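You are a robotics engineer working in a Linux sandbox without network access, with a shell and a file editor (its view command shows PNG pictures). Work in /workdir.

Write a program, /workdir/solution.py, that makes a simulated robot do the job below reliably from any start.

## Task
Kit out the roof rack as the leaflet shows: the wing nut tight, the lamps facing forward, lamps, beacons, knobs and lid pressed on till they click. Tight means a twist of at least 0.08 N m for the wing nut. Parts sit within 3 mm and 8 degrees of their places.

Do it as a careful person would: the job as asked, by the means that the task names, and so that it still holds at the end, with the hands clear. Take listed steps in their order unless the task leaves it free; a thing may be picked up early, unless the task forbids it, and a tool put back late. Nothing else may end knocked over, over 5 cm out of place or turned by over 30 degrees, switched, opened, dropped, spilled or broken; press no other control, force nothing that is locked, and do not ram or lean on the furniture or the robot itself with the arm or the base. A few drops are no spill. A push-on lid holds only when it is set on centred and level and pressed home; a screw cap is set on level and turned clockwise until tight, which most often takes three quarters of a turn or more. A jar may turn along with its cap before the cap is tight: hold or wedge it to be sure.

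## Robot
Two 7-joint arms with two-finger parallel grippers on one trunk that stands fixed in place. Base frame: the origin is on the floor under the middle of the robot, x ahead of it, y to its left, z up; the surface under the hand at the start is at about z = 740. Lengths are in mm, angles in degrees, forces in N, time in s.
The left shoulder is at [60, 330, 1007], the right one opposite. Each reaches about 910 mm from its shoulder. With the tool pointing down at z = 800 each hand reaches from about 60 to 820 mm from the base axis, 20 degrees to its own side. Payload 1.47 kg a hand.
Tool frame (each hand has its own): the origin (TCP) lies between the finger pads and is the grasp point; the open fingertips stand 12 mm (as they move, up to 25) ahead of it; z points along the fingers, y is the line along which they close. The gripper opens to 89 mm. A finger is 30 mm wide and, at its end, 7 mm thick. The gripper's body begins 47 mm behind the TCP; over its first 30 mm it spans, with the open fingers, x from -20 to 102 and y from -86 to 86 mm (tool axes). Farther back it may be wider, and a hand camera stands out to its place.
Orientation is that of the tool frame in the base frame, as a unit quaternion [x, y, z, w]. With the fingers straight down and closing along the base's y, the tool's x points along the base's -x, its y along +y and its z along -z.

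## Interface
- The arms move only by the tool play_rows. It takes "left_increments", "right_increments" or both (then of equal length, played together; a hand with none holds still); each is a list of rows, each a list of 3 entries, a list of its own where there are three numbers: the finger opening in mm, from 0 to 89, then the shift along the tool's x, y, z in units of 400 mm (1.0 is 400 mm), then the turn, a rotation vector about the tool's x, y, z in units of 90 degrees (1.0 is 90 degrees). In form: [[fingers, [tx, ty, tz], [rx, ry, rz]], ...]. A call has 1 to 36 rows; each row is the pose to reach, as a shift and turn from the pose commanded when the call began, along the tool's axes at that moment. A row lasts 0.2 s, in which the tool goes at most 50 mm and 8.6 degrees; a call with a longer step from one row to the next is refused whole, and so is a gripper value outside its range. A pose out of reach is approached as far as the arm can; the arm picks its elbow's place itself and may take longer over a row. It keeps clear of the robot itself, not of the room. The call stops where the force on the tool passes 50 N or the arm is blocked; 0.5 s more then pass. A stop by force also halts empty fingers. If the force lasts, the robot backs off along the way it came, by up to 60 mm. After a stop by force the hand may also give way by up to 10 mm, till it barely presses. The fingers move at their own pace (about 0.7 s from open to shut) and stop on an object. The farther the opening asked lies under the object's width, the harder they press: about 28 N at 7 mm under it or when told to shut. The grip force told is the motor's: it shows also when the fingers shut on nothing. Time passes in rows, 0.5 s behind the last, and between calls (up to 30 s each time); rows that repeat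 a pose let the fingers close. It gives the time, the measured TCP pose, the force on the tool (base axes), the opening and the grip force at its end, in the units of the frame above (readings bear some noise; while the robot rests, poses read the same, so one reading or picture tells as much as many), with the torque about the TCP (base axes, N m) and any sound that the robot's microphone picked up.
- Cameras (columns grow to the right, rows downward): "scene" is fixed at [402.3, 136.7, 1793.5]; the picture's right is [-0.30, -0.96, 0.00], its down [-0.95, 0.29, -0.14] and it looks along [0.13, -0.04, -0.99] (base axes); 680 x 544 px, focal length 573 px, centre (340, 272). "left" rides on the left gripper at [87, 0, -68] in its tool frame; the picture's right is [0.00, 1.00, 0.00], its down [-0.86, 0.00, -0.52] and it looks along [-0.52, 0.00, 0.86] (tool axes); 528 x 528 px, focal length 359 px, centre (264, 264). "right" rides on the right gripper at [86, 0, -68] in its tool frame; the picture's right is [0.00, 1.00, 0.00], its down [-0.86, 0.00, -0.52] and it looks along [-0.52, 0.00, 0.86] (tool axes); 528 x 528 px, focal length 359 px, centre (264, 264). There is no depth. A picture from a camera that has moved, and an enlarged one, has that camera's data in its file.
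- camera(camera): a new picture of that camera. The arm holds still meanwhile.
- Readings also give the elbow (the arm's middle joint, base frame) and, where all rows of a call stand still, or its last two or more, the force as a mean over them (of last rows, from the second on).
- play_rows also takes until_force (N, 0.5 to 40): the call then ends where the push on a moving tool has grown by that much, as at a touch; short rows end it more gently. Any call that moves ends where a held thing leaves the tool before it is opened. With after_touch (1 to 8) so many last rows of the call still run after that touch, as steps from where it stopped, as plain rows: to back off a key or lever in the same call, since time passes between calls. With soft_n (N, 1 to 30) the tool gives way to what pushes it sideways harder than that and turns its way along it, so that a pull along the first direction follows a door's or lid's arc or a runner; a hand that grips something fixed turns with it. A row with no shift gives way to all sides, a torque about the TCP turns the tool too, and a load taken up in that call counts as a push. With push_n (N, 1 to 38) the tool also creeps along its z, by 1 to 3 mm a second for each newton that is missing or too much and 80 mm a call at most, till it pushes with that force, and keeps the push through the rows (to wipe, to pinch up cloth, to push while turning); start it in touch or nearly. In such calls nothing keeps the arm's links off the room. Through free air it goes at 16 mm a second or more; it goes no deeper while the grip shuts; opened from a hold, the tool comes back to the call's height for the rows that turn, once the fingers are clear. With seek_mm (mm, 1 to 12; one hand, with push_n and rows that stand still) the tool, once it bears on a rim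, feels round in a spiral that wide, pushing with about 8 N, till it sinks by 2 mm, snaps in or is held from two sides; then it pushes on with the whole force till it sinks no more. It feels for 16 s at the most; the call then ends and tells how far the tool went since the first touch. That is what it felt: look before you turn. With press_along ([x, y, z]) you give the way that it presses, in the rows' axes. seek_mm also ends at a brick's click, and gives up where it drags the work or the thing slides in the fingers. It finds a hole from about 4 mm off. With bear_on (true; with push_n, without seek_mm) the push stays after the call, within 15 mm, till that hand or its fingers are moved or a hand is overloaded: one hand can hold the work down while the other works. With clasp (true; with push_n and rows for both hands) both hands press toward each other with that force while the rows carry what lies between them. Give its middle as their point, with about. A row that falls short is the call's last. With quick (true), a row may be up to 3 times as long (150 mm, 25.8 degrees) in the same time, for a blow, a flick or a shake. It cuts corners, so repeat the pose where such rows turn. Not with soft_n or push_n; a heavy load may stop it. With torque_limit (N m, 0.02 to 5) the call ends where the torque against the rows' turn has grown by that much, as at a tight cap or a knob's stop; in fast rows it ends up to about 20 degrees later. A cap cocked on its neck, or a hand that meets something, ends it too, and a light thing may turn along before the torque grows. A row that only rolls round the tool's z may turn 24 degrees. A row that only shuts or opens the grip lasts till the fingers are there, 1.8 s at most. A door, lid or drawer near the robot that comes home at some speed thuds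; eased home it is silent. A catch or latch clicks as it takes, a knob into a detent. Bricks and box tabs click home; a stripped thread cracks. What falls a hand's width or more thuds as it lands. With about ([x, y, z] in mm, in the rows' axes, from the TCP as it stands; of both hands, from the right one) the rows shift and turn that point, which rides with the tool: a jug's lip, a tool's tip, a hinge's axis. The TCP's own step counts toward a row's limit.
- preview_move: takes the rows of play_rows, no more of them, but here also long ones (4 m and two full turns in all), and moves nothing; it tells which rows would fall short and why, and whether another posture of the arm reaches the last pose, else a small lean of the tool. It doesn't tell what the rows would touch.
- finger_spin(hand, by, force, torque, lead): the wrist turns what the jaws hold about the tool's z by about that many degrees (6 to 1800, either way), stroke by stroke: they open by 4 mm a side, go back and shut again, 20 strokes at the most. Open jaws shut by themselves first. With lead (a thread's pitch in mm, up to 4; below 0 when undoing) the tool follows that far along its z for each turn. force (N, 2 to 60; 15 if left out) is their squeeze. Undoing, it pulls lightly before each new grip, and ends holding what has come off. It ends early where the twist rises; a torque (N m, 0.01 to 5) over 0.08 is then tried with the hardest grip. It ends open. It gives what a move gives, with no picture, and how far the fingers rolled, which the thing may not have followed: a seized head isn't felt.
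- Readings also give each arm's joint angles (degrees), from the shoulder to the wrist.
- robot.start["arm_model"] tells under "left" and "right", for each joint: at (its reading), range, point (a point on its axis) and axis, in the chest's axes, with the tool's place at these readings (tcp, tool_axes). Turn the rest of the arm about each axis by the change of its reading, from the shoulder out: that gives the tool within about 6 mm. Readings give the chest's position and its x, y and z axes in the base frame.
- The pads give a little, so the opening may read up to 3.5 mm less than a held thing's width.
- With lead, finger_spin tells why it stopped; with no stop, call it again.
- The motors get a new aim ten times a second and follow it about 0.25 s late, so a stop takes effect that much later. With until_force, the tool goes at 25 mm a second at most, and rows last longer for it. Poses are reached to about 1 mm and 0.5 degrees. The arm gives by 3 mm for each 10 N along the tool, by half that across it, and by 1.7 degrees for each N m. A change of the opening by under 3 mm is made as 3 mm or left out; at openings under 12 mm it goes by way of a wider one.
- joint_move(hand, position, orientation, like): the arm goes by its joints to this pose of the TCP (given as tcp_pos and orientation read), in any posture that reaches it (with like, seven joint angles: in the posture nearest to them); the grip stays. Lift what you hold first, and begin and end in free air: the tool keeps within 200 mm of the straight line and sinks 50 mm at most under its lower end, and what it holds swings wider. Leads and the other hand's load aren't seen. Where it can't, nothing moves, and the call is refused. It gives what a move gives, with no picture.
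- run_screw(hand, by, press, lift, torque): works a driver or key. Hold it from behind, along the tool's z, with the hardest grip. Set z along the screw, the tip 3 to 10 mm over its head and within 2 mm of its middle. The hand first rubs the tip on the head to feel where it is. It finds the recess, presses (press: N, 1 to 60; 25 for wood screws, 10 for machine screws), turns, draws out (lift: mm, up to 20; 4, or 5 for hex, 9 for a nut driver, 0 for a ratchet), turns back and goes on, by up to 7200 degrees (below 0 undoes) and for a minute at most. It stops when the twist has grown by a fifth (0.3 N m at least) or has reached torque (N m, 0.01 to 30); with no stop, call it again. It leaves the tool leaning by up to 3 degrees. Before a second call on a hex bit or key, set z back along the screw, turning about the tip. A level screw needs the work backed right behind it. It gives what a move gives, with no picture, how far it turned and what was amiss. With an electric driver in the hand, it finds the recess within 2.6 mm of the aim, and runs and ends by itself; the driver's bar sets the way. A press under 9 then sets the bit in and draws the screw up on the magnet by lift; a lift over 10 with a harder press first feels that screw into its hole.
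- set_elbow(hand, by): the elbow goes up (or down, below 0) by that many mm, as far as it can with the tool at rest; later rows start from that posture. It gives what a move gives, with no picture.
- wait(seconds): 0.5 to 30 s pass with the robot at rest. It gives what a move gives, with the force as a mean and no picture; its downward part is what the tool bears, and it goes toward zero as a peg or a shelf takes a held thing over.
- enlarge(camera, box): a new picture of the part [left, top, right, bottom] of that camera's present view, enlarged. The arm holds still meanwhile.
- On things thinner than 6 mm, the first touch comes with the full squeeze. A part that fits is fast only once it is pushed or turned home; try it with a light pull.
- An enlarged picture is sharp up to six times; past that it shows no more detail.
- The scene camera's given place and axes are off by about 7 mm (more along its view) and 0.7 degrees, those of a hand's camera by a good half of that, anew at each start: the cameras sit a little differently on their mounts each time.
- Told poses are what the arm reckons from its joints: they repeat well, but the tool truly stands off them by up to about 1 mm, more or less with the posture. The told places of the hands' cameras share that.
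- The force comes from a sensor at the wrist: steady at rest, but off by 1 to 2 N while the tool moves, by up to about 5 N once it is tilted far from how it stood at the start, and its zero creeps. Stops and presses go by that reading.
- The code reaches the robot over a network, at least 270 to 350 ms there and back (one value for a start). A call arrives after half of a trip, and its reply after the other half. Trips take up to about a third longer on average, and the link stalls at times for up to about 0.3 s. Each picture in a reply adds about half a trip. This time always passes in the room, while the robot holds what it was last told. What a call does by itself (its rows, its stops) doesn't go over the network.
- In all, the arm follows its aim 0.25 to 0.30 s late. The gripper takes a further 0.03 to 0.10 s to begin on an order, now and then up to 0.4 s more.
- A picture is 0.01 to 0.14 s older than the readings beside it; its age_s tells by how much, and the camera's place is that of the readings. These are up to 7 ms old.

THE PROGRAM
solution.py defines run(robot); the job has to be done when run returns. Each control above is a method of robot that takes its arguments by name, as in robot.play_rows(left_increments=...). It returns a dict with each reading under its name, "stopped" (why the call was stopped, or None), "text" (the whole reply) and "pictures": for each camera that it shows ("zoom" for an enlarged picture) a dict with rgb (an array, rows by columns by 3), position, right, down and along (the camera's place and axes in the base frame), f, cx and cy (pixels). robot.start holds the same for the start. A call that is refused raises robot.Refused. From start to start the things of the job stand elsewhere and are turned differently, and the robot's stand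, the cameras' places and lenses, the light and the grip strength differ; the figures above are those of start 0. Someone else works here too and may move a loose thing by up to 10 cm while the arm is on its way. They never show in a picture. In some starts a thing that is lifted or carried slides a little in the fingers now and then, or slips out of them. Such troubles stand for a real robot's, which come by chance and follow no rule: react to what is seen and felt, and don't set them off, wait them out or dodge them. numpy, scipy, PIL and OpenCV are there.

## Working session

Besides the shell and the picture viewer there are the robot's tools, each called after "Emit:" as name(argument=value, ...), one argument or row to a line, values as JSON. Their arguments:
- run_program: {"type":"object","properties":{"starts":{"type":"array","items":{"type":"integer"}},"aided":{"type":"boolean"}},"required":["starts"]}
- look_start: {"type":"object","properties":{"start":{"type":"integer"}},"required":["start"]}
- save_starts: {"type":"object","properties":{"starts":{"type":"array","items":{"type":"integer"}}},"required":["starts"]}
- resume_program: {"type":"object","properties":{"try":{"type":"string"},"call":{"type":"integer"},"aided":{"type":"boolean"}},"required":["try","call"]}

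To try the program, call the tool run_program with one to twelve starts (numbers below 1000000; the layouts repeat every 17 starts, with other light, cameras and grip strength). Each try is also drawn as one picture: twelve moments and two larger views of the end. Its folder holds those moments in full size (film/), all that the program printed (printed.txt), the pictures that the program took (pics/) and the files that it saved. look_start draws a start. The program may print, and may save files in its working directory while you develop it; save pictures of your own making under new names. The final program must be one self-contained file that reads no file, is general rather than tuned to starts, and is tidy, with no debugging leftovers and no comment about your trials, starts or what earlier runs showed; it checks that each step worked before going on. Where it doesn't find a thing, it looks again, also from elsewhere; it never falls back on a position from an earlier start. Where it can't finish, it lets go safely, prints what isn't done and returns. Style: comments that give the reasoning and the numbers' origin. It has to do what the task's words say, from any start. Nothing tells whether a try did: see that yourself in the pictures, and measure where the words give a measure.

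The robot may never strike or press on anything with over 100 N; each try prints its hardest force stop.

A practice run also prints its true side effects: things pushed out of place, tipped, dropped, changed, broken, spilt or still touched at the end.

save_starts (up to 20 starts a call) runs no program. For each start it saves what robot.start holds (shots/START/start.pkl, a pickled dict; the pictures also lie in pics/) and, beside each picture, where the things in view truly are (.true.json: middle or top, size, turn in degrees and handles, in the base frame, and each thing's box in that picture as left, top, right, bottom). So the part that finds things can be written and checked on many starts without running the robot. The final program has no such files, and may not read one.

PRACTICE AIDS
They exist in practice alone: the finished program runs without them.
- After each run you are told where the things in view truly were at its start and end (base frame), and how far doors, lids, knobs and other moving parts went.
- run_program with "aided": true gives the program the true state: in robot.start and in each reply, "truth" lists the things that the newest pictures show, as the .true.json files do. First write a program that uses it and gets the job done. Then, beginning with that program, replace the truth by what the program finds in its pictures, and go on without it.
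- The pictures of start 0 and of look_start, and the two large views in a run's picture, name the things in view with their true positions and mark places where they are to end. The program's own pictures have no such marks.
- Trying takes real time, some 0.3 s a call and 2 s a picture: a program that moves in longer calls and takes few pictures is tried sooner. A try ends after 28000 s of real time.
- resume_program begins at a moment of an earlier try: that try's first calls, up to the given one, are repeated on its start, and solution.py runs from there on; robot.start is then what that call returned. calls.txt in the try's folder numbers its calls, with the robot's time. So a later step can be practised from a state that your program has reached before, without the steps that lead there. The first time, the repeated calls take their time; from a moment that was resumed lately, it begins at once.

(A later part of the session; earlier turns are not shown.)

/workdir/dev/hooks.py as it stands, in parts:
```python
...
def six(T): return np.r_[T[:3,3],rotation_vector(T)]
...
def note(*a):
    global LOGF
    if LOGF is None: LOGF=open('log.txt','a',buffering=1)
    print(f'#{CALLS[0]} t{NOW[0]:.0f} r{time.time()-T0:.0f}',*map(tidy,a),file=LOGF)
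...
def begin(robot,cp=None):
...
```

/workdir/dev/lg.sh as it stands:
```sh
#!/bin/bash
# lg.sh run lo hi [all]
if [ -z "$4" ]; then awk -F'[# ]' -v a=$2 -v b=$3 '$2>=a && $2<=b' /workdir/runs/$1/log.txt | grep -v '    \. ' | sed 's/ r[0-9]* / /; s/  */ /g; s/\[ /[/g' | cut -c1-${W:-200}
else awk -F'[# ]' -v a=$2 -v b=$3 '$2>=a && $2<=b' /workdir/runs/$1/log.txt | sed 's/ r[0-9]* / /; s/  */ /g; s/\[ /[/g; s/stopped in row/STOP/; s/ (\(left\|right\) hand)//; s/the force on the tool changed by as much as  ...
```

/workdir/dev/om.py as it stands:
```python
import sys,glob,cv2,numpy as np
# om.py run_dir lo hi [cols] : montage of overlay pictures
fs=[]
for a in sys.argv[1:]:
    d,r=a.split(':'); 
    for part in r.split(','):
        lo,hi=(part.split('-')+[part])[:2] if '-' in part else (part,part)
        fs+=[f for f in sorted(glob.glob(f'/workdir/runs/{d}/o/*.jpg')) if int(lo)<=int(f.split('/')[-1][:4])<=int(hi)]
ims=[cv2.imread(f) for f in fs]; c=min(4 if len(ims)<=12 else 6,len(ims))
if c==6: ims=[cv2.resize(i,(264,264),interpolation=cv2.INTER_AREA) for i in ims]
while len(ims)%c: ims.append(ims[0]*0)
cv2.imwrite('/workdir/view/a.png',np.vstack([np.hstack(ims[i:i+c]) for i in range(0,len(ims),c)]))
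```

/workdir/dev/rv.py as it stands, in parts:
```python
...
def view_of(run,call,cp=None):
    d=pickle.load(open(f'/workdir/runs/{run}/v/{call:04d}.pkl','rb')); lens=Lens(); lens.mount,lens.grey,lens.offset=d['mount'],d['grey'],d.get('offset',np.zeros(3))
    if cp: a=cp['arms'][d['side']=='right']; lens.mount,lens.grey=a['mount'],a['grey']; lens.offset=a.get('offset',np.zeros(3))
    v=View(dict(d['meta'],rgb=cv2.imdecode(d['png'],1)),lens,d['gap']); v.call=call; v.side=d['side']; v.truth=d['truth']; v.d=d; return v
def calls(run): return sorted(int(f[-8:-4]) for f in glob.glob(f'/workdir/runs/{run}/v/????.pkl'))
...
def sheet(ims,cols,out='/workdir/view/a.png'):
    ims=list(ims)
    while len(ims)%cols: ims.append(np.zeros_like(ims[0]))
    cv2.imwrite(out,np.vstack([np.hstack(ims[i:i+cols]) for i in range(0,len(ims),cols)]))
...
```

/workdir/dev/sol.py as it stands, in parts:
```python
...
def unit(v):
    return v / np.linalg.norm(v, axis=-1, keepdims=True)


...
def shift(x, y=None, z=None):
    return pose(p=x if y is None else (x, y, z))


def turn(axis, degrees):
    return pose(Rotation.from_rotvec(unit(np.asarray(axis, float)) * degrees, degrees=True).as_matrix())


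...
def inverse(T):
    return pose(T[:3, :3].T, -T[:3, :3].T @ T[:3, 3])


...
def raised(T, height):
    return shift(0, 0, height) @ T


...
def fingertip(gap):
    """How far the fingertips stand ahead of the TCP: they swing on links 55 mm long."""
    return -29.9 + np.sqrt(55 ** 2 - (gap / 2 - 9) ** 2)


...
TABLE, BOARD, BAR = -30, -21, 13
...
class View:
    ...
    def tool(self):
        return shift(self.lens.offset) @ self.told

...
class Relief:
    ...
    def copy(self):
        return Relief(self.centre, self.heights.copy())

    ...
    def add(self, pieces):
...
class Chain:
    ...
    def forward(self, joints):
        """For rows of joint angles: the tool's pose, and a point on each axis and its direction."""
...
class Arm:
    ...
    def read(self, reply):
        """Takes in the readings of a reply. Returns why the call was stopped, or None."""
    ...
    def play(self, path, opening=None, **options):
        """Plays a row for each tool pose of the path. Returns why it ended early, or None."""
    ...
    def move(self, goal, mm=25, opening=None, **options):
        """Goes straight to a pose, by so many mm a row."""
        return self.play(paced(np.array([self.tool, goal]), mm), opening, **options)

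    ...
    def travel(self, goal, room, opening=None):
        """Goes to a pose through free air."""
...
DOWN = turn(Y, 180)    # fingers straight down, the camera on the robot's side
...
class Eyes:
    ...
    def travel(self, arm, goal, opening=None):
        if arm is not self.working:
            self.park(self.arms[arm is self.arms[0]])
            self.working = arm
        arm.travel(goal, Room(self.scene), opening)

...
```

```bash
cd /workdir; W=300 dev/lg.sh 019_start0 128 144 a | grep -v 'glance\|look\|slid'; W=300 dev/lg.sh 019_start0 199 214 a | grep -v 'glance\|look\|slid'; dev/lg.sh 019_start2 40 300 | grep -v 'glance\|slid'; dev/lg.sh 019_start3 40 300 | grep -v 'glance\|slid'
```

```text
#128 t303 . l [640.7 20.8 827.9] tilt [0.6 0.1] gap 14.0 F [-0.3 -0.6 -0.1] M [0.1, -0.04, 0.01] 
#129 t305 . l [640.8 20.5 823.4] tilt [0.5 0.1] gap 14.0 F [-0.4 -0.4 0.1] M [0.07, 0.0, 0.0] STOP 5: touch 
#129 t305 high [0.08 -0.55 6.86 -0.06 -0.22 -0.05]
#130 t308 . l [642.3 21.2 821.9] tilt [0.6 -0. ] gap 13.6 F [-0.6 1.5 8.3] M [0.12, 0.08, -0.02] 
#130 t308 high [1.76 -0.35 5.35 -0.19 -0.31 0.07]
#131 t308 held knob [131] [633.6 18.74 802.33] tilt 3.8 yaw 15 c0.87 e0.61 [0.04 -0.03 -2.14 -0.02 4.15 0. ] ('ladder knob', [0.6, 0.7, 1.3], 11, -32.0)
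#131 t308 high [0.99 -0.44 7.36 -0.25 3.75 0.07]
#132 t314 . l [642.7 20.8 817.7] tilt [0.3 0. ] gap 13.6 F [2.1 -1.6 0.8] M [0.08, -0.13, 0.02] STOP 2: it sank and bears again, or is held from two sides the left tool went since the first touch: [0.4, -0.5, -4.2]
#132 t314 high [1.49 -0.81 3.32 -0.02 4.05 -0.05]
#133 t316 . l [642.7 20.7 817.5] tilt [0.3 0. ] gap 13.6 F [-3.3 2.3 12.2] M [0.14, 0.08, -0.03] 
#133 t316 high [1.47 -0.88 3.12 -0.02 4.05 -0.18]
#133 t316 mounted knob False
#134 t318 . l [642.5 20.8 817.3] tilt [0.5 0.1] gap 18.8 F [0. -0.6 -0.1] M [0.1, 0.01, 0.01] 
#135 t320 . l [642.2 20.5 832.8] tilt [0.2 0. ] gap 18.8 F [-0.4 -0.3 -0.5] M [0.05, -0.05, 0.0] 
#136 t322 . l [611.6 24.6 880.5] tilt [13.2 -7.1] gap 88.8 F [-0.3 -0.1 -0.3] M [0.01, -0.05, 0.01] 
#139 t328 . l [640.4 15.7 883.3] tilt [-0.2 -0.1] gap 88.8 F [0.1 -0.8 -0.1] M [0.11, 0.0, 0.0] 
#140 t328 home? knob [0.1 0.03 1.02 0. -0. -4.76]
#141 t336 . l [632.7 18.2 841.9] tilt [0.1 0.1] gap 0.0 F [-0.3 -0.4 0.3] M [0.06, -0.04, 0.01] 
#142 t339 . l [633.3 17.8 827.2] tilt [0.2 0.3] gap 0.0 F [-0.5 -0.2 0.4] M [0.08, -0.05, 0.0] STOP 10: touch 
#143 t341 . l [634. 17.2 825.7] tilt [0.5 0. ] gap 0.0 F [-5.5 2.6 14.7] M [0.12, 0.08, -0.01] heard: snap
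#143 t341 pressed True [0.81 -0.82 -0.93]
#144 t343 . l [632.6 19.3 836. ] tilt [-0.4 0.2] gap 0.0 F [-0.5 -0.1 -0.4] M [0.03, -0.06, 0.0] 
#199 t451 . l [702.4 20. 830.7] tilt [17.5 -10.2] gap 14.0 F [-0.3 -0.2 0.2] M [0.02, -0.04, 0.01] 
#200 t453 . l [702.3 20.4 826. ] tilt [17.5 -10.1] gap 14.0 F [0.1 0.2 -0.5] M [-0.04, 0.0, -0.01] STOP 5: touch 
#200 t453 high [0.11 -0.43 7.05 0.06 0.01 -0.13]
#201 t455 . l [703.2 19.3 820. ] tilt [17.9 -10.4] gap 13.6 F [-3. 1.7 9.2] M [-0.01, 0.05, -0.01] 
#201 t455 high [-1.47 0.08 1.07 0.05 0.5 -0.16]
#201 t455 high [-1.47 0.08 1.07 0.05 0.5 -0.16]
#201 t455 high [-1.47 0.08 1.07 0.05 0.5 -0.16]
#202 t458 . l [703.3 19.1 819.4] tilt [17.9 -10.3] gap 13.6 F [-5.1 2.9 12.5] M [-0.01, 0.11, -0.02] 
#202 t458 high [-1.64 0.14 0.47 -0.06 0.47 -0.14]
#202 t458 mounted knob False
#203 t460 . l [703. 19.3 819.7] tilt [17.9 -10.4] gap 18.8 F [0.1 0.2 -0.4] M [-0.05, 0.01, -0.01] 
#204 t461 . l [702.3 20.6 829.4] tilt [17.3 -10.2] gap 18.8 F [-0.1 0.3 -0.2] M [-0.05, -0.01, -0.02] 
#205 t465 . l [683.2 20.9 877.8] tilt [13.1 -6.3] gap 88.8 F [0. 0.1 -0.6] M [-0.03, -0.02, -0.02] 
#208 t472 . l [689.3 32.2 878.2] tilt [13.5 -6.3] gap 88.8 F [0.2 0. -0.3] M [0.0, 0.02, 0.0] 
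#209 t474 . l [689.3 32.8 877.6] tilt [13.1 -6.8] gap 88.8 F [0.1 0.3 -0.6] M [-0.07, -0.01, -0.02] 
#210 t474 home? knob [-0.19 0.17 1.13 0. -0. 1.64]
#211 t479 . l [704. 18.5 842.2] tilt [3. -1.] gap 0.0 F [0.3 0.1 -0.1] M [-0.01, 0.04, -0.01] 
#212 t482 . l [704. 19.1 827.3] tilt [2.8 -1.6] gap 0.0 F [-0.3 0.2 0.4] M [-0.04, -0.03, 0.0] STOP 10: touch 
#213 t485 . l [705. 19.1 825.9] tilt [2.9 -1.6] gap 0.0 F [-6. 3.1 14.3] M [0.1, 0.15, 0.0] heard: snap
#213 t485 pressed True [1.05 0.05 -0.76]
#214 t486 . l [703.1 20. 834.6] tilt [2.5 -1.3] gap 0.0 F [-0.3 -0.1 -0.3] M [0.02, -0.05, 0.0] 
#46 t93 calibrated right 0.8 [564.03 -30.12 768.74 -0.11 0.17 0.04] [0.03 1.45 1.04 0.33 -0.15 -0.06]
#46 t93 survey [('wheel', 0.94), ('cooler', 0.83), ('lid', 0.82), ('sand ladder', 0.98), ('sand ladder', 0.98), ('red can', 0.98), ('green can', 0.81), ('blue can', 0.88), ('gas bottle', 0.95), ('exti
#46 t93 === STEP 8 cooler
#51 t132 look cooler [49, 51] [598.14 -228.21 762.2 ] tilt 0.0 yaw 81 c0.80 e0.91 ('model cooler', [0.1, -0.2, 0.2], 0, 81.0)
#51 t132 home? cooler [-239.77 -66.08 -20.97 -0. -0. -9.06]
#51 t132 move cooler right 7.21 36 True [598.14 -228.21 783.06 -116.84 136.93 -0. ] [532.04 11.55 804.03 127.28 -127.27 0. ]
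#53 t138 hover cooler [53] [598.03 -228.08 762.36] tilt 0.3 yaw 81 c0.97 e0.94 [-0.1 0.13 0.16 0.32 0.04 -0.06] ('model cooler', [0.0, -0.1, 0.4], 0, 81.0)
#59 t148 held cooler [59] [532.06 12.11 800.48] tilt 0.6 yaw 90 c0.77 e0.87 [0.01 -0.02 -0.29 -0.12 0.43 -0.04] ('model cooler', [0.1, -0.9, 0.5], 1, 90.0)
#62 t154 high [0.04 -0.39 -0.62 0.04 0.18 0.14]
#62 t154 high [0.04 -0.39 -0.62 0.04 0.18 0.14]
#62 t154 high [0.04 -0.39 -0.62 0.04 0.18 0.14]
#62 t154 high [0.04 -0.39 -0.62 0.04 0.18 0.14]
#62 t154 mounted cooler False
#69 t164 look cooler [67, 69] [532.33 11.29 782.88] tilt 0.0 yaw 90 c0.92 e0.90 ('model cooler', [0.3, -0.7, 0.9], 0, 90.0)
#69 t164 home? cooler [-0.41 -0.54 -0.3 0. 0. 0.05]
#69 t164 === STEP 9 lid
#75 t180 look lid [72, 75] [379.16 -261.1 750.23] tilt 21.9 yaw 78 c0.56 e0.62 ('cooler lid', [-0.8, -0.1, -0.8], 18, 78.0)
#75 t180 home? lid [-272.72 150.83 -44.64 -21.91 -1.59 -13.07]
#75 t180 move lid left 15.03 55 False [372.41 -261.12 771.31 18.45 162.03 3.1 ] [624.02 202.91 776.35 -124.72 -124.72 -5.45]
#77 t185 hover lid [77] [378.56 -260.84 750.29] tilt 22.5 yaw 78 c0.88 e0.61 [-0.6 0.26 0.06 -0.09 -0.57 0.11] ('cooler lid', [-1.4, 0.2, -0.7], 18, 78.0)
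#84 t203 held lid [84] [624.08 205.71 777.36] tilt 3.0 yaw -1 c0.53 e0.60 [-0.49 0.15 1.11 -0.6 -2.9 0.61] ('cooler lid', [0.1, 0.7, -2.6], 5, 0.0)
#86 t208 set down [0.29 -0.57 0.58]
#93 t218 look lid [91, 93] [623.92 203.43 752.55] tilt 0.1 yaw 1 c0.92 e0.94 ('cooler lid', [-0.1, -0.6, -2.5], 0, 1.0)
#93 t218 home? lid [193.6 -91.84 -42.73 0.05 -0.09 -89.18]
#93 t218 move lid left 9.02 55 True [623.91 203.4 776.19 -126.39 -128.1 -0.12] [531.93 9.92 818.92 -0.07 -180. -0. ]
#95 t224 hover lid [95] [623.93 203.01 752.64] tilt 0.2 yaw 1 c0.84 e0.85 [0.02 -0.42 0.1 -0.33 -0.03 0.03] ('cooler lid', [-0.1, -1.0, -2.4], 0, 1.0)
#102 t240 held lid [102] [532.48 9.93 812.86] tilt 7.9 yaw 90 c-0.79 e0.65 [-0.21 -0.04 1.19 0.23 -8.08 -0.25] ('cooler lid', [0.5, -1.1, -4.1], 0, 90.0)
#105 t246 high [0.05 -1.45 2.04 -0.17 0.03 -0.32]
#105 t246 high [0.05 -1.45 2.04 -0.17 0.03 -0.32]
#105 t246 high [0.05 -1.45 2.04 -0.17 0.03 -0.32]
#105 t246 high [0.05 -1.45 2.04 -0.17 0.03 -0.32]
#106 t248 high [-0.56 -2.63 0.22 -0.51 0.02 -0.21]
#106 t248 mounted lid False
#113 t260 look lid [111, 113] [531.99 11.72 796.21] tilt 0.0 yaw 91 c0.62 e0.81 ('cooler lid', [-0.0, -0.3, -1.8], 0, 91.0)
#113 t260 home? lid [-0.09 0.03 0.94 -0. 0. 0.56]
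#116 t274 pressed True [0.4 -0.64 0.78]
#122 t284 look lid [120, 122] [531.78 11.94 795.24] tilt 0.0 yaw 91 c0.70 e0.82 ('cooler lid', [-0.2, -0.1, -1.8], 0, 91.0)
#122 t284 home? lid [0.3 0.25 -0.04 -0. 0. 0.49]
#122 t284 === STEP 12 red can
#127 t295 look red can [125, 127] [744.05 -146.45 762.85] tilt 0.0 yaw -5 c1.00 e0.64 ('model jerry can', [0.1, -0.4, -0.2], 0, -5.0)
#127 t295 home? red can [166.33 265.83 -30.18 0. -0. 85.31]
#127 t295 move red can right 9.04 17.0 True [738.35 -145.99 780.84 177.72 -7.17 23.4 ] [478.02 25.29 811.02 119.35 -119.21 15.71]
#130 t307 hover red can [130] [744.35 -146.45 762.82] tilt 0.4 yaw -5 c0.99 e0.64 [0.3 -0. -0.02 -0. 0.41 -0.25] ('model jerry can', [0.3, -0.4, -0.2], 0, -5.0)
#136 t320 held red can [136] [478.62 18.95 811.69] tilt 0.5 yaw -90 c0.83 e0.79 [0.49 -0.04 -0.31 -0.11 -0.74 -0.1 ] ('model jerry can', [0.6, -1.0, -0.3], 0, -90.0)
#139 t326 high [-0.62 0.27 -0.62 0.19 -0.2 0.1 ]
#139 t326 high [-0.62 0.27 -0.62 0.19 -0.2 0.1 ]
#139 t326 high [-0.62 0.27 -0.62 0.19 -0.2 0.1 ]
#139 t326 high [-0.62 0.27 -0.62 0.19 -0.2 0.1 ]
#139 t326 mounted red can False
#146 t337 look red can [144, 146] [478.17 18.9 794.41] tilt 0.5 yaw -89 c0.90 e0.62 ('model jerry can', [0.2, -2.1, 2.4], 0, -90.0)
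#146 t337 home? red can [0.43 0.25 1.38 0.09 0.45 0.77]
#146 t337 === STEP 10 extinguisher
#151 t346 look extinguisher [149, 151] [473.72 -144.3 771.38] tilt 0.0 yaw 109 c0.93 e0.78 ('model fire extinguisher', [-0.3, -0.3, -0.6], 0, 113.0)
#151 t346 home? extinguisher [55.79 -58.28 -21.14 -0. -0. -160.97]
#151 t346 move extinguisher left 6.47 15 True [473.72 -144.3 785.61 -146.61 104.44 0. ] [531.96 -88.47 806.75 -127.24 -127.32 -0. ]
#154 t358 hover extinguisher [154] [473.64 -143.84 771.38] tilt 0.0 yaw 110 c0.98 e0.85 [-0.08 0.46 -0.01 -0.01 -0.05 0.65] ('model fire extinguisher', [-0.4, 0.2, -0.6], 0, 113.0)
#160 t373 held extinguisher [160] [532.66 -88.04 813.24] tilt 0.3 yaw -90 c0.57 e0.72 [0. 0.05 -0.38 0.22 -0.01 -0.13] ('model fire extinguisher', [-0.3, -1.0, -0.8], 0, -87.0)
#163 t379 high [0.51 -0.26 -0.5 -0.22 -0.17 0.11]
#163 t379 high [0.51 -0.26 -0.5 -0.22 -0.17 0.11]
#163 t379 high [0.51 -0.26 -0.5 -0.22 -0.17 0.11]
#163 t379 high [0.51 -0.26 -0.5 -0.22 -0.17 0.11]
#163 t379 mounted extinguisher False
#170 t390 look extinguisher [168, 170] [531.61 -88.23 792.05] tilt 0.0 yaw -86 c0.81 e0.75 ('model fire extinguisher', [-0.4, -0.2, 0.1], 0, -87.0)
#170 t390 home? extinguisher [-0.33 -0.22 -0.47 -0. -0. 3.74]
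#47 t107 calibrated right 0.83 [564.57 -29.06 769.17 -0.01 0.06 0.08] [-1.99 -1.14 5.07 -0.07 -0.14 0.01]
#47 t107 survey [('wheel', 0.98), ('cooler', 0.9), ('lid', 0.79), ('sand ladder', 0.98), ('sand ladder', 0.97), ('red can', 0.97), ('green can', 0.77), ('blue can', 0.85), ('gas bottle', 0.97), ('exti
#47 t107 === STEP 0 wheel
#52 t146 look wheel [50, 52] [654.53 287.58 761.29] tilt 11.8 yaw 7 c0.95 e0.65 ('spare wheel', [0.5, -0.4, -0.7], 12, -159.0)
#52 t146 home? wheel [32.27 286.66 -23.04 -11.76 -0.06 0.63]
#52 t146 move wheel left 5.96 84 True [654.51 288.7 766.68 105.77 -136.05 14.15] [622.77 -2.21 790.15 69.02 -166.24 0. ]
#55 t159 hover wheel [55] [654.08 288.2 761.15] tilt 12.4 yaw 75 c0.88 e0.54 [-0.45 0.62 -0.14 -0.6 0.15 -0.24] ('spare wheel', [0.1, 0.2, -0.8], 12, -159.0)
#61 t171 held wheel [61] [622.8 -2.12 836.04] tilt 0.2 yaw 45 c0.86 e0.45 [-0.8 0.03 0.22 0.15 0.03 -0.03] ('spare wheel', [0.8, 0.9, -1.0], 1, 171.0)
#64 t180 high [0.15 0.03 -1.15 0.04 0.2 0.29]
#64 t180 high [0.15 0.03 -1.15 0.04 0.2 0.29]
#64 t180 high [0.15 0.03 -1.15 0.04 0.2 0.29]
#64 t180 high [0.15 0.03 -1.15 0.04 0.2 0.29]
#64 t180 mounted wheel False
#71 t190 look wheel [69, 71] [622.55 -2.2 783.54] tilt 0.3 yaw 1 c0.94 e0.58 ('spare wheel', [0.5, 0.8, -0.5], 0, 172.0)
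#71 t190 home? wheel [-0.04 -0.45 -1.11 0.06 -0.28 0.56]
#71 t190 === STEP 1 wing nut
#77 t203 look wing nut [74, 77] [730. -35.83 750.39] tilt 116.3 yaw -27 c0.66 e0.86 ('wing nut', [1.0, 1.2, -0.6], 116, 153.0)
#77 t203 home? wing nut [105.83 -41.02 -45.67 -109.26 40. 3.86]
#77 t203 TROUBLE no hand can take the wing nut as it lies
#78 t212 === SKIPPED 1 no hand can take the wing nut as it lies
#78 t212 === STEP 7 beacon
#83 t222 look beacon [81, 83] [447.23 291.78 747.29] tilt 92.5 yaw 59 c0.96 e0.89 ('beacon', [0.2, 0.8, -0.7], 93, -10.0)
#83 t222 home? beacon [-243.15 392.39 -34.77 19.93 90.39 3.97]
#83 t222 move beacon left 43.13 22.0 False [449.66 300.5 769.34 -135.81 -115.14 2.55] [656.65 191.36 778.61 46.59 -173.87 -0. ]
#85 t231 hover beacon [85] [447.21 291.63 747.33] tilt 92.5 yaw -9 c0.99 e0.86 [-0.02 -0.15 0.04 0.01 0.01 0.03] ('beacon', [0.2, 0.6, -0.7], 93, -10.0)
#91 t246 held beacon [91] [664.13 195.87 780.94] tilt 90.3 yaw 177 c0.45 e0.87 [0.1 -0.03 -0.26 0.2 -0.03 -0.09] ('beacon', [0.1, 0.9, -1.1], 91, 139.0)
#93 t251 set down [0.37 -0.11 -0.17]
#100 t262 look beacon [98, 100] [664.15 195.68 756.77] tilt 92.3 yaw 77 c0.99 e0.88 ('beacon', [1.2, 0.7, -0.2], 93, 120.0)
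#100 t262 home? beacon [-10.71 283.18 -25.35 -80.04 -45.9 -0.26]
#100 t262 move beacon left 26.98 15.5 False [656.12 209.54 776.49 115.23 -66.38 69.6 ] [508.91 -159.08 778.88 144.97 83.7 -26.87]
#102 t270 hover beacon [102] [664. 195.93 756.76] tilt 92.3 yaw 120 c0.96 e0.90 [-0.15 0.25 -0.01 0.01 0.01 -0.12] ('beacon', [1.0, 0.9, -0.2], 93, 120.0)
#108 t283 held beacon [108] [501.27 -175.81 786.81] tilt 8.8 yaw 60 c0.41 e0.87 [-0.55 0.02 -0.2 0.03 -0.19 -0.02] ('beacon', [1.3, 1.2, -0.2], 10, 60.0)
#110 t288 set down [-0.04 0.61 -0.02]
#117 t298 look beacon [115, 117] [500.75 -172.14 759.58] tilt 0.0 yaw 25 c0.99 e0.85 ('beacon', [0.7, 0.9, -0.4], 0, 60.0)
#117 t298 home? beacon [-181.96 -75.19 -33.97 -0. 0. -5.37]
#117 t298 move beacon right 6.19 15.5 True [500.75 -172.14 779.66 -147.63 -102.99 0. ] [682.48 -96.4 813.63 -109.36 -142.97 -0. ]
#120 t309 hover beacon [120] [501.06 -173.08 759.62] tilt 0.0 yaw -110 c1.00 e0.86 [0.31 -0.93 0.04 -0.03 -0.03 -0.21] ('beacon', [1.1, -0.1, -0.4], 0, 60.0)
#126 t319 held beacon [126] [682.51 -96.89 812.03] tilt 0.3 yaw -75 c0.11 e0.80 [-0.33 0.09 0.01 0.21 -0.26 -0. ] ('beacon', [0.5, 0.1, -1.0], 1, 96.0)
#129 t325 high [0.25 0.86 1.93 0.15 0.01 -0.03]
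#129 t325 high [0.25 0.86 1.93 0.15 0.01 -0.03]
#129 t325 high [0.25 0.86 1.93 0.15 0.01 -0.03]
#129 t325 high [0.25 0.86 1.93 0.15 0.01 -0.03]
#130 t327 high [0.33 1.25 1.74 0.29 -0.17 -0.03]
#130 t327 mounted beacon False
#137 t338 look beacon [135, 137] [683.59 -97.72 795.18] tilt 0.0 yaw 1 c0.99 e0.81 ('beacon', [1.6, 0.3, -0.8], 0, 96.0)
#137 t338 home? beacon [0.54 0.2 1.64 -0. 0. 0.5 ]
#142 t355 pressed True [6.32 1.66 -2.78]
#148 t364 look beacon [146, 148] [683.62 -97.4 793.92] tilt 0.0 yaw 1 c0.99 e0.81 ('beacon', [0.6, 0.6, -0.1], 0, 96.0)
#148 t364 home? beacon [0.36 0.49 0.38 -0. 0. 1.01]
```

```bash
cd /workdir
cat > solution.py <<'EOF'
exec(open('/workdir/dev/sol.py').read()); exec(open('/workdir/dev/hooks.py').read())
def run(robot):
    job=begin(robot,'/workdir/runs/012_start0/cp_wheel.pkl')
    arm=job.arms[0]; sc=job.scene; R=arm.robot
    def comp(T):
        _,p,a=arm.chain.forward(arm.joints[None]); J=np.cross(a[0],T[:3,3]-p[0])
        return (J.T/np.array([1500,1500,1000,1000,1000,800,800]))@J/1000
    for spot in [(585,175)]:
        T=shift(*spot,sc.station[2,3]+BOARD+fingertip(0))@turn(Z,90)@DOWN
        job.eyes.travel(arm,raised(T,15),0)
        C=comp(T); note('C',C.round(3).tolist())
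        k=C[:,2]/C[2,2]
        def touch():
            arm.move(raised(T,8),5); arm.move(raised(T,-4),1,until_force=3); return arm.tool.copy()
        for tag,d,o in [('plain',Z,{}),('soft1',Z,dict(soft_n=1)),('soft2',Z,dict(soft_n=2)),('lean.5',Z+.5*(k-Z),{}),('lean1',k,{})]:
            t=touch(); note('--',tag)
            for n in 8,16:
                try: arm.play([arm.tool]*8,push_n=n,press_along=list(-arm.tool[:3,:3].T@unit(d)),**o)
                except Stuck as e: note(e)
                note(tag,n,'moved',six(inverse(t)@arm.tool)[3:],(arm.tool-t)[:3,3],'F',arm.force)
        # plain rows
        t=touch(); note('-- rows'); 
        for n in 4,4,4,4,-16:
            v=-arm.tool[:3,:3].T@(C[:,2]*n)
            arm.read(R.play_rows(left_increments=[[0,list(v*min(k+1,2)/2/400),[0,0,0]] for k in range(5)]))
            note('rows',n,(arm.tool-t)[:3,3],'F',arm.force)
        arm.move(raised(T,20),5)
EOF
```

```text
(no output)
```

Emit:
resume_program(
  try="012_start0",
  call=72,
  aided=true,
)

```text
start 0: the program ran to its end; ended at 247 s after 29 calls; force stops 0; side effects: none; picture: runs/020_start0/film.png
truly, at the start (base frame, mm): model jerry can middle [422.0, -47.0, 763.0], turned 66.0 degrees; model jerry can middle [532.0, -260.0, 763.0], turned -6.0 degrees; model jerry can middle [589.0, -71.0, 772.0], turned 72.0 degrees; model cooler middle [736.0, 189.0, 762.0], turned -156.0 degrees; model gas bottle middle [688.0, -161.0, 772.0], turned 32.0 degrees; model fire extinguisher middle [786.0, 24.0, 763.0], turned -174.0 degrees; spare wheel middle [780.0, 351.0, 762.0], turned -158.0 degrees; sand ladder middle [547.0, 345.0, 762.0], turned -90.0 degrees; sand ladder middle [547.0, 283.0, 762.0], turned -90.0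 degrees; cooler lid middle [698.0, -84.0, 755.0], turned -47.0 degrees; wing nut middle [463.0, 354.0, 755.0], turned 106.0 degrees; ladder knob middle [415.0, 66.0, 746.0], turned 115.0 degrees; ladder knob middle [499.0, 231.0, 755.0], turned 27.0 degrees; beacon middle [468.0, -67.0, 757.0], turned -149.0 degrees; beacon middle [453.0, 267.0, 757.0], turned -132.0 degrees; spot lamp middle [432.0, -100.0, 748.0], turned -164.0 degrees
truly, at the end (base frame, mm): model jerry can middle [422.0, -47.0, 763.0], turned 66.0 degrees; model jerry can middle [532.0, -260.0, 763.0], turned -6.0 degrees; model jerry can middle [589.0, -71.0, 772.0], turned 72.0 degrees; model cooler middle [736.0, 189.0, 762.0], turned -156.0 degrees; model gas bottle middle [688.0, -161.0, 772.0], turned 32.0 degrees; model fire extinguisher middle [786.0, 24.0, 763.0], turned -174.0 degrees; spare wheel middle [672.0, 98.0, 784.0], turned -98.0 degrees; sand ladder middle [547.0, 345.0, 762.0], turned -90.0 degrees; sand ladder middle [547.0, 283.0, 762.0], turned -90.0 degrees; cooler lid middle [698.0, -84.0, 755.0], turned -47.0 degrees; wing nut middle [463.0, 354.0, 755.0], turned 106.0 degrees; ladder knob middle [415.0, 66.0, 746.0], turned 115.0 degrees; ladder knob middle [499.0, 231.0, 755.0], turned 27.0 degrees; beacon middle [468.0, -67.0, 757.0], turned -149.0 degrees; beacon middle [453.0, 267.0, 757.0], turned -132.0 degrees; spot lamp middle [432.0, -100.0, 748.0], turned -164.0 degrees
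```

```bash
cd /workdir; W=260 dev/lg.sh 020_start0 0 300 a | grep -v 'gap 0.0 F.*STOP'
```

```text
#72 t0 . l [433.8 165.1 1046. ] tilt [0.1 0. ] gap 88.8 F [0. 0. 0.] M [0.0, 0.0, 0.0] 
#72 t0 . r [371.2 -123.7 1080.9] tilt [0. 0.] gap 88.8 F [0. 0. 0.] M [0.0, 0.0, 0.0] 
#73 t190 . l [584.8 174.8 788.5] tilt [-0.3 -0.2] gap 0.0 F [0.1 0. -0.4] M [0.01, 0.0, 0.01] 
#73 t190 C [[0.34, 0.06, 0.26], [0.06, 0.56, -0.07], [0.26, -0.07, 0.31]]
#74 t192 . l [585.6 175.3 781.7] tilt [-0.1 0.2] gap 0.0 F [-0.1 -0.5 0. ] M [0.09, -0.02, 0.01] 
#75 t194 -- plain
#76 t197 . l [584.5 174.9 774. ] tilt [0.3 0. ] gap 0.0 F [-4.1 0.4 7.6] M [0.04, 0.09, -0.01] 
#76 t197 plain 8 moved [0.08 0.08 -0. ] [0. 0.1 -0.1] F [-4.1 0.4 7.6]
#77 t200 . l [584.6 174.9 774. ] tilt [0.2 0. ] gap 0.0 F [-7.8 1.3 15.5] M [0.13, 0.22, -0.01] 
#77 t200 plain 16 moved [-0.08 0.08 -0. ] [0.1 0.1 -0.1] F [-7.8 1.3 15.5]
#78 t201 . l [584.7 174.9 774. ] tilt [0.2 0. ] gap 0.0 F [-1.2 -1.6 1.8] M [0.05, 0.05, 0.02] 
#79 t203 -- soft1
#80 t205 . l [585.1 175.3 774.1] tilt [0.2 0. ] gap 0.0 F [-1.8 0.3 9.3] M [0.08, 0.0, 0.0] 
#80 t205 soft1 8 moved [-0.16 -0. 0. ] [0.1 -0.2 0. ] F [-1.8 0.3 9.3]
#81 t208 . l [584.9 175.4 774.1] tilt [0.6 0. ] gap 0.0 F [-1.3 -0.2 16.2] M [0.16, 0.0, 0.02] 
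#81 t208 soft1 16 moved [0.32 0. -0. ] [-0.1 -0.1 0. ] F [-1.3 -0.2 16.2]
#82 t209 . l [583.6 175.6 773.9] tilt [-0.6 0.1] gap 0.0 F [2.3 -0.6 4.7] M [0.03, -0.1, 0.03] 
#83 t211 -- soft2
#84 t213 . l [583.4 175.6 773.9] tilt [-0.2 0. ] gap 0.0 F [-0.9 -0.1 7.8] M [0.09, 0.0, 0.0] 
#84 t213 soft2 8 moved [0.41 0.08 0. ] [0. -0.1 -0.1] F [-0.9 -0.1 7.8]
#85 t216 . l [583.3 175.6 773.9] tilt [0.2 -0. ] gap 0.0 F [-2.5 0.3 15.4] M [0.13, 0.02, 0.01] 
#85 t216 soft2 16 moved [0.73 0.08 -0. ] [-0.1 -0.1 -0.1] F [-2.5 0.3 15.4]
#86 t217 . l [583.2 175.7 773.9] tilt [-0.2 0. ] gap 0.0 F [2.4 -0.9 3.1] M [0.05, -0.09, 0.01] 
#87 t219 -- lean.5
#88 t221 . l [582.8 175.6 774. ] tilt [0.2 -0. ] gap 0.0 F [-2.4 0.1 9.8] M [0.13, 0.03, 0.01] 
#88 t221 lean.5 8 moved [0.32 -0. 0. ] [-0.3 -0.1 0. ] F [-2.4 0.1 9.8]
#89 t224 . l [582.6 175.6 774. ] tilt [0.7 -0.1] gap 0.0 F [-1.7 -0.3 18.2] M [0.21, 0.03, 0.0] 
#89 t224 lean.5 16 moved [0.89 0.08 0. ] [-0.5 -0.1 0. ] F [-1.7 -0.3 18.2]
#90 t225 . l [582.9 175.6 774. ] tilt [-0.2 0.1] gap 0.0 F [0.1 -0.5 5.5] M [0.02, -0.03, 0.05] 
#91 t227 -- lean1
#92 t229 . l [582.6 175.7 774. ] tilt [0.4 -0.1] gap 0.0 F [2.9 -1.3 8.2] M [0.12, -0.07, -0.01] 
#92 t229 lean1 8 moved [0.81 0. 0. ] [-0.1 -0.1 -0.1] F [2.9 -1.3 8.2]
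#93 t232 . l [582.1 175.7 774.1] tilt [1.2 -0.2] gap 0.0 F [6.7 -2.5 14.6] M [0.19, -0.16, -0.05] 
#93 t232 lean1 16 moved [1.62 0.16 0.16] [-0.6 -0.1 0. ] F [6.7 -2.5 14.6]
#94 t233 . l [580.1 176.5 773.9] tilt [-0.7 0.1] gap 0.0 F [2.9 -1.5 6.2] M [-0.02, -0.18, -0.01] 
#95 t235 -- rows
#96 t237 . l [579.7 176.8 774. ] tilt [-0.6 -0. ] gap 0.0 F [1.2 -1. 1.8] M [0.08, -0.13, 0.01] 
#96 t237 rows 4 [-0.4 0.1 0. ] F [1.2 -1. 1.8]
#97 t239 . l [579.5 176.6 773.9] tilt [-0.4 -0.1] gap 0.0 F [2.2 -1.5 4.6] M [0.09, -0.15, 0.01] 
#97 t239 rows 4 [-0.6 -0.1 -0.1] F [2.2 -1.5 4.6]
#98 t241 . l [579.5 176.6 773.9] tilt [-0.4 -0.1] gap 0.0 F [1.3 -1.4 6.5] M [0.13, -0.12, 0.0] 
#98 t241 rows 4 [-0.6 -0.1 -0.1] F [1.3 -1.4 6.5]
#99 t243 . l [579.4 176.6 773.9] tilt [-0.3 -0.2] gap 0.0 F [2.2 -1.6 7.3] M [0.12, -0.17, 0.0] 
#99 t243 rows 4 [-0.7 -0.1 -0.1] F [2.2 -1.6 7.3]
#100 t245 . l [580.3 176.6 774.2] tilt [-1. -0.] gap 0.0 F [-1.2 -0.2 0.4] M [0.08, -0.06, 0.0] 
#100 t245 rows -16 [0.2 -0.1 0.2] F [-1.2 -0.2 0.4]
#101 t247 . l [585.1 174.9 792.8] tilt [0.2 0.2] gap 0.0 F [-0.4 -0.6 -0.3] M [0.09, -0.06, 0.01] 
```

```bash
cd /workdir
python dev/om.py 019_start0:126,163,180,197 019_start2:75,84,102 019_start1:101,162,197
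```

```text
(no output)
```

View /workdir/view/a.png

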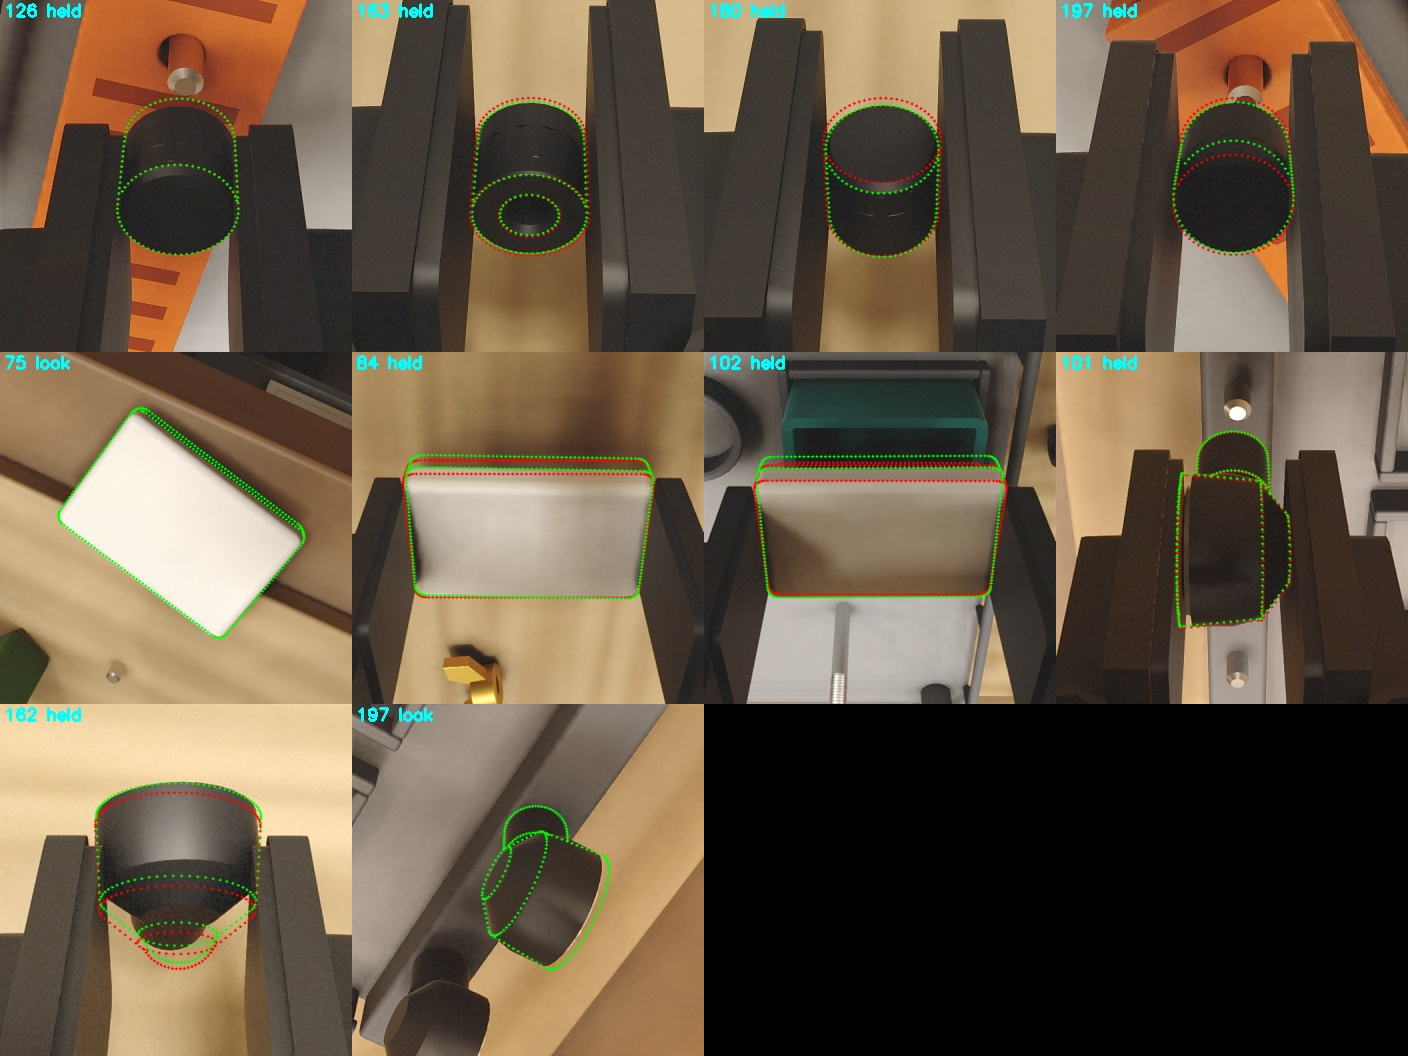

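```bash
cd /workdir; export OMP_NUM_THREADS=1 OPENBLAS_NUM_THREADS=1; cat dev/partfit.py | head -80; cat > /tmp/t.py <<'EOF'
import sys; sys.path.insert(0,'/workdir/dev')
from rv import *
S={}
for run in ('019_start0','019_start1','019_start2'):
    for c in calls(run)[::3]:
        for t in view_of(run,c).truth or []: S.setdefault(t['name'],set()).add(tuple(t['size']))
print(S)
ims=[]
for run,c in [('019_start0',99),('019_start0',152),('019_start0',170),('019_start2',72),('019_start2',91),('019_start2',120),('019_start1',91),('019_start1',93),('019_start1',122)]:
    v=view_of(run,c); g=.45 if run!='019_start2' else 1
    ims.append(cv2.resize((255*(v.rgb[...,::-1]/255.)**g).astype('u1'),(480,480)))
sheet(ims,3)
EOF
python /tmp/t.py
```

```text
from rackfit import *
import rackfit
NOM[:3,:3]=Rotation.from_matrix(NOM[:3,:3]).as_matrix()
FIX={'left':nudge(np.array([1.52,0.25,3.03,0.11,-0.07,-0.37])),'right':nudge(np.array([-3.45,4.4,-2.12,0.68,-0.06,-0.22]))}
L4=pickle.load(open('/workdir/runs/004_start0/log.pkl','rb')); L11=pickle.load(open('/workdir/runs/011_start0/log.pkl','rb'))
def V(ls): return [dict(pic=l['pic'],g=0,C=inverse(told(l['pic'])@FIX[l['h']])) for l in ls]
def tag(L,t): return [l for l in L if l['tag'].split()[0]==t]
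def cyl(r,z0,z1,c=0.4,at=(0,0),n=32): return lathe([(r-c,z0),(r,z0+c),(r,z1-c),(r-c,z1)],at,n)
def rbox(l,w,r,z0,z1,c): return np.vstack([rounded(l-2*k*c,w-2*k*c,max(r-k*c,.2),z) for k,z in((1,z0),(.3,z0+.3*c),(0,z0+c),(0,z1-c),(.3,z1-.3*c),(1,z1))])
class A:
    def __init__(s,p): s.__dict__.update(p)
def knob(p):
    p=A(p); return [cyl(p.r,0,p.h,p.c)],[(circle(p.hr,0),-Z)]
def beacon(p):
    p=A(p); return [lathe([(p.r,0),(p.r,p.h)]),lathe([(p.r1,p.h),(p.r2,p.h2),(p.r3,p.h3)])],[]
def lamp(p):
    p=A(p); head=moved(shift(0,0,p.hz)@turn(Y,90),lathe([(p.r0,p.x0),(p.r1,p.x1),(p.r2,p.x2)]))
    return [lathe([(p.r,0),(p.r,p.h)]),head],[]
def nut(p):
    p=A(p); w=[(p.a0,p.b0),(p.a1,p.b1),(p.a2,p.b2),(p.a3,p.b3),(p.a4,p.b4)]
    return [lathe([(p.r,0),(p.r,p.h)])]+[np.array([(s*a,y,b) for a,b in w for y in(-p.t,p.t)]) for s in(1,-1)],[(circle(p.hr,0),-Z),(circle(p.hr2,p.h),Z)]
def can(p):
    p=A(p); return [rbox(p.l,p.w,p.r,0,p.h,p.c),lathe([(p.cr,p.h),(p.cr,p.ch)],(p.cx,0),16),np.array([(x,y,z) for x,z in((p.a0,p.h),(p.a1,p.hh),(p.a2,p.hh),(p.a3,p.h)) for y in(-p.hw,p.hw)])],[]
def bottle(p):
    p=A(p); return [lathe([(p.r-1,0),(p.r,1),(p.r,p.h),(p.r1,p.h1)]),lathe([(p.r2,p.h1),(p.r2,p.h2)])],[(circle(p.r3,p.h2),Z)]
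def ext(p):
    p=A(p); return [lathe([(p.r,0),(p.r,p.b0)]),lathe([(p.r,p.b0),(p.r,p.b1)]),lathe([(p.r,p.b1),(p.r,p.h),(p.r1,p.h1)]),lathe([(p.r2,p.h1),(p.r2,p.h2)],n=16),box((p.x0,p.x1),(-p.w,p.w),(p.h2,p.h3))],[]
def cooler(p):
    p=A(p); return [np.vstack([rounded(p.l,p.w,p.r,z) for z in(0,p.h)])],[(rounded(p.il,p.iw,.3,p.h),Z)]
def lid(p):
    p=A(p); return [rbox(p.l,p.w,p.r,p.z0,p.h,p.c)],[]
def wheel(p):
    p=A(p); return [lathe([(p.r-2,0),(p.r,2),(p.r,p.h-2),(p.r-2,p.h)],n=48)],[(circle(p.wr,p.wh,n=48),Z),(circle(p.br,p.bh),Z),(circle(p.hr,p.bh),Z)]
def ladder(p):
    p=A(p); return [box((-p.l/2,p.l/2),(-p.w/2,p.w/2),(0,p.h))],[(circle(p.hr,p.h,(s*p.hx,0),16),Z) for s in(1,-1)]
def at(c,mid,R): return shift(c)@R@shift(-np.array(mid,float))
def lying(az): return turn(Z,az)@turn(Y,90)
JOBS=dict(
 knob=(knob,dict(r=7,h=12,c=.7,hr=3.6),V(tag(L4,'knobup')),[at((415,66,746),(0,0,6),turn(X,180))]),
 beacon=(beacon,dict(r=8,h=9,r1=7.3,r2=7,h2=17,r3=4.5,h3=22),V(tag(L4,'beacon')),[at((453,267,757),(0,0,11),lying(a)) for a in range(0,360,15)]+[at((468,-67,757),(0,0,11),lying(a)) for a in range(0,360,15)]),
 lamp=(lamp,dict(r=7,h=11,hz=21,r0=11,x0=-8,r1=11,x1=3,r2=5,x2=8),V(tag(L4,'lamp')),[at((432,-100,748),(0,0,16),turn(Z,a)@turn(Y,-90)) for a in range(0,360,10)]),
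 nut=(nut,dict(r=6.5,h=8,hr=3.5,hr2=3,t=1.5,a0=6,b0=2,a1=13,b1=6.5,a2=16,b2=15,a3=10,b3=15,a4=5.5,b4=8),V(tag(L4,'nut')+tag(L11,'nut')),[at((463,354,755),(0,0,8),turn(Z,a)@turn(X,90)) for a in range(0,360,10)]),
 can=(can,dict(l=35,w=17,r=2,h=39,c=2,cr=3.7,ch=47,cx=11,a0=-16,a1=-13,a2=1,a3=4,hh=45,hw=6),V(tag(L11,'can')),[at((589,-71,772.5),(0,0,23.5),turn(Z,a)) for a in(72,252)]),
 bottle=(bottle,dict(r=13.5,h=32,r1=8,h1=39,r2=7.5,h2=47,r3=5),V(tag(L11,'bottle')),[shift(688,-161,749)]),
 ext=(ext,dict(r=7.5,b0=13,b1=24,h=32,r1=3.5,h1=38,r2=2.5,h2=43,h3=46,x0=-3,x1=7,w=1.5),V(tag(L11,'ext')),[shift(786,24,740)@turn(Z,a) for a in range(0,360,15)]),
 cooler=(cooler,dict(l=53,w=35,r=3,h=26,il=48,iw=30),V(tag(L11,'cooler')+tag(L4,'cooler')),[shift(736,189,749)@turn(Z,-156)]),
 lid=(lid,dict(l=55,w=37,r=2,z0=5,h=12,c=2),V(tag(L11,'lid')),[shift(698,-84,749)@turn(Z,-47)]),
 wheel=(wheel,dict(r=41,h=30,wr=24,wh=30,br=6,bh=30,hr=3.5),V(tag(L11,'wheel')+tag(L4,'wheel')[1:]),[at((780,351,762),(0,0,15),turn(Z,a)@turn(Y,t)) for a in range(0,360,30) for t in(0,6,12)]),
 ladder=(ladder,dict(l=104,w=30,h=6,hr=3.3,hx=36),V(tag(L11,'ladder')),[shift(547,345,759)]),
)
def support(S,views,T,r=1.5):
    s=[]
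    for v in views:
        m=measure(S,v['pic'],v['C']@T,r)
        if m is None: s.append(0); continue
        s.append(choose(m,np.zeros(len(m['uv'])),r/2)[1].sum()/m['w'].sum())
    return np.mean(s)
def recentre(S,views,T):
    for v in views:
        for r in(1.0,.5):
            m=measure(S,v['pic'],v['C']@T,r); x=np.zeros(2)
            for s in(r/2,r/3,r/4):
                a,w=choose(m,m['nrm']@x,s); x=np.linalg.solve(m['nrm'].T@(m['nrm']*w[:,None])+1e-2*np.eye(2),m['nrm'].T@(w*a))
            v['C']=nudge(np.r_[x/m['k'],0,0,0,0])@v['C']
if __name__=='__main__':
    ims=[]
    for n in sys.argv[1:]:
        b,p,views,T=JOBS[n]; S=Shape(*b(p),spacing=1)
        T=max(T,key=lambda T:support(S,views,T))
        p,(T,),S=fit_dims(b,p,views,[],[(3,1,0),(2,.6,0)],[T],1,show=False)
        for r,s in((1.5,.5),(1.2,.4),(1,.3),(.8,.2),(.6,.2),(.5,.15)):
            recentre(S,views,T)
            p,(T,),S=fit_dims(b,p,views,list(p),[(r,s,1)],[T],1,prior=3,show=False)
        print(n,round(support(S,views,T,.5),2),{k:round(v,1) for k,v in p.items()},T[:3,3],T[:3,2])
        ims+=[cv2.resize(overlay(S,v['pic'],v['C']@T),(396,396),interpolation=cv2.INTER_AREA) for v in (views*4)[:4]]
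    cv2.imwrite('/workdir/view/a.png',np.vstack([np.hstack(ims[i:i+4]) for i in range(0,len(ims),4)]))
{'model jerry can': {(35.0, 17.0, 47.0)}, 'model cooler': {(54.0, 36.0, 26.0)}, 'model gas bottle': {(27.0, 27.0, 47.0)}, 'model fire extinguisher': {(15.0, 15.0, 46.0)}, 'spare wheel': {(84.0, 84.0, 30.0)}, 'sand ladder': {(30.0, 104.0, 6.0)}, 'cooler lid': {(55.0, 37.0, 12.0)}, 'wing nut': {(32.0, 13.0, 16.0)}, 'ladder knob': {(14.0, 14.0, 12.0)}, 'beacon': {(16.0, 16.0, 22.0)}, 'spot lamp': {(22.0, 16.0, 32.0)}}
```

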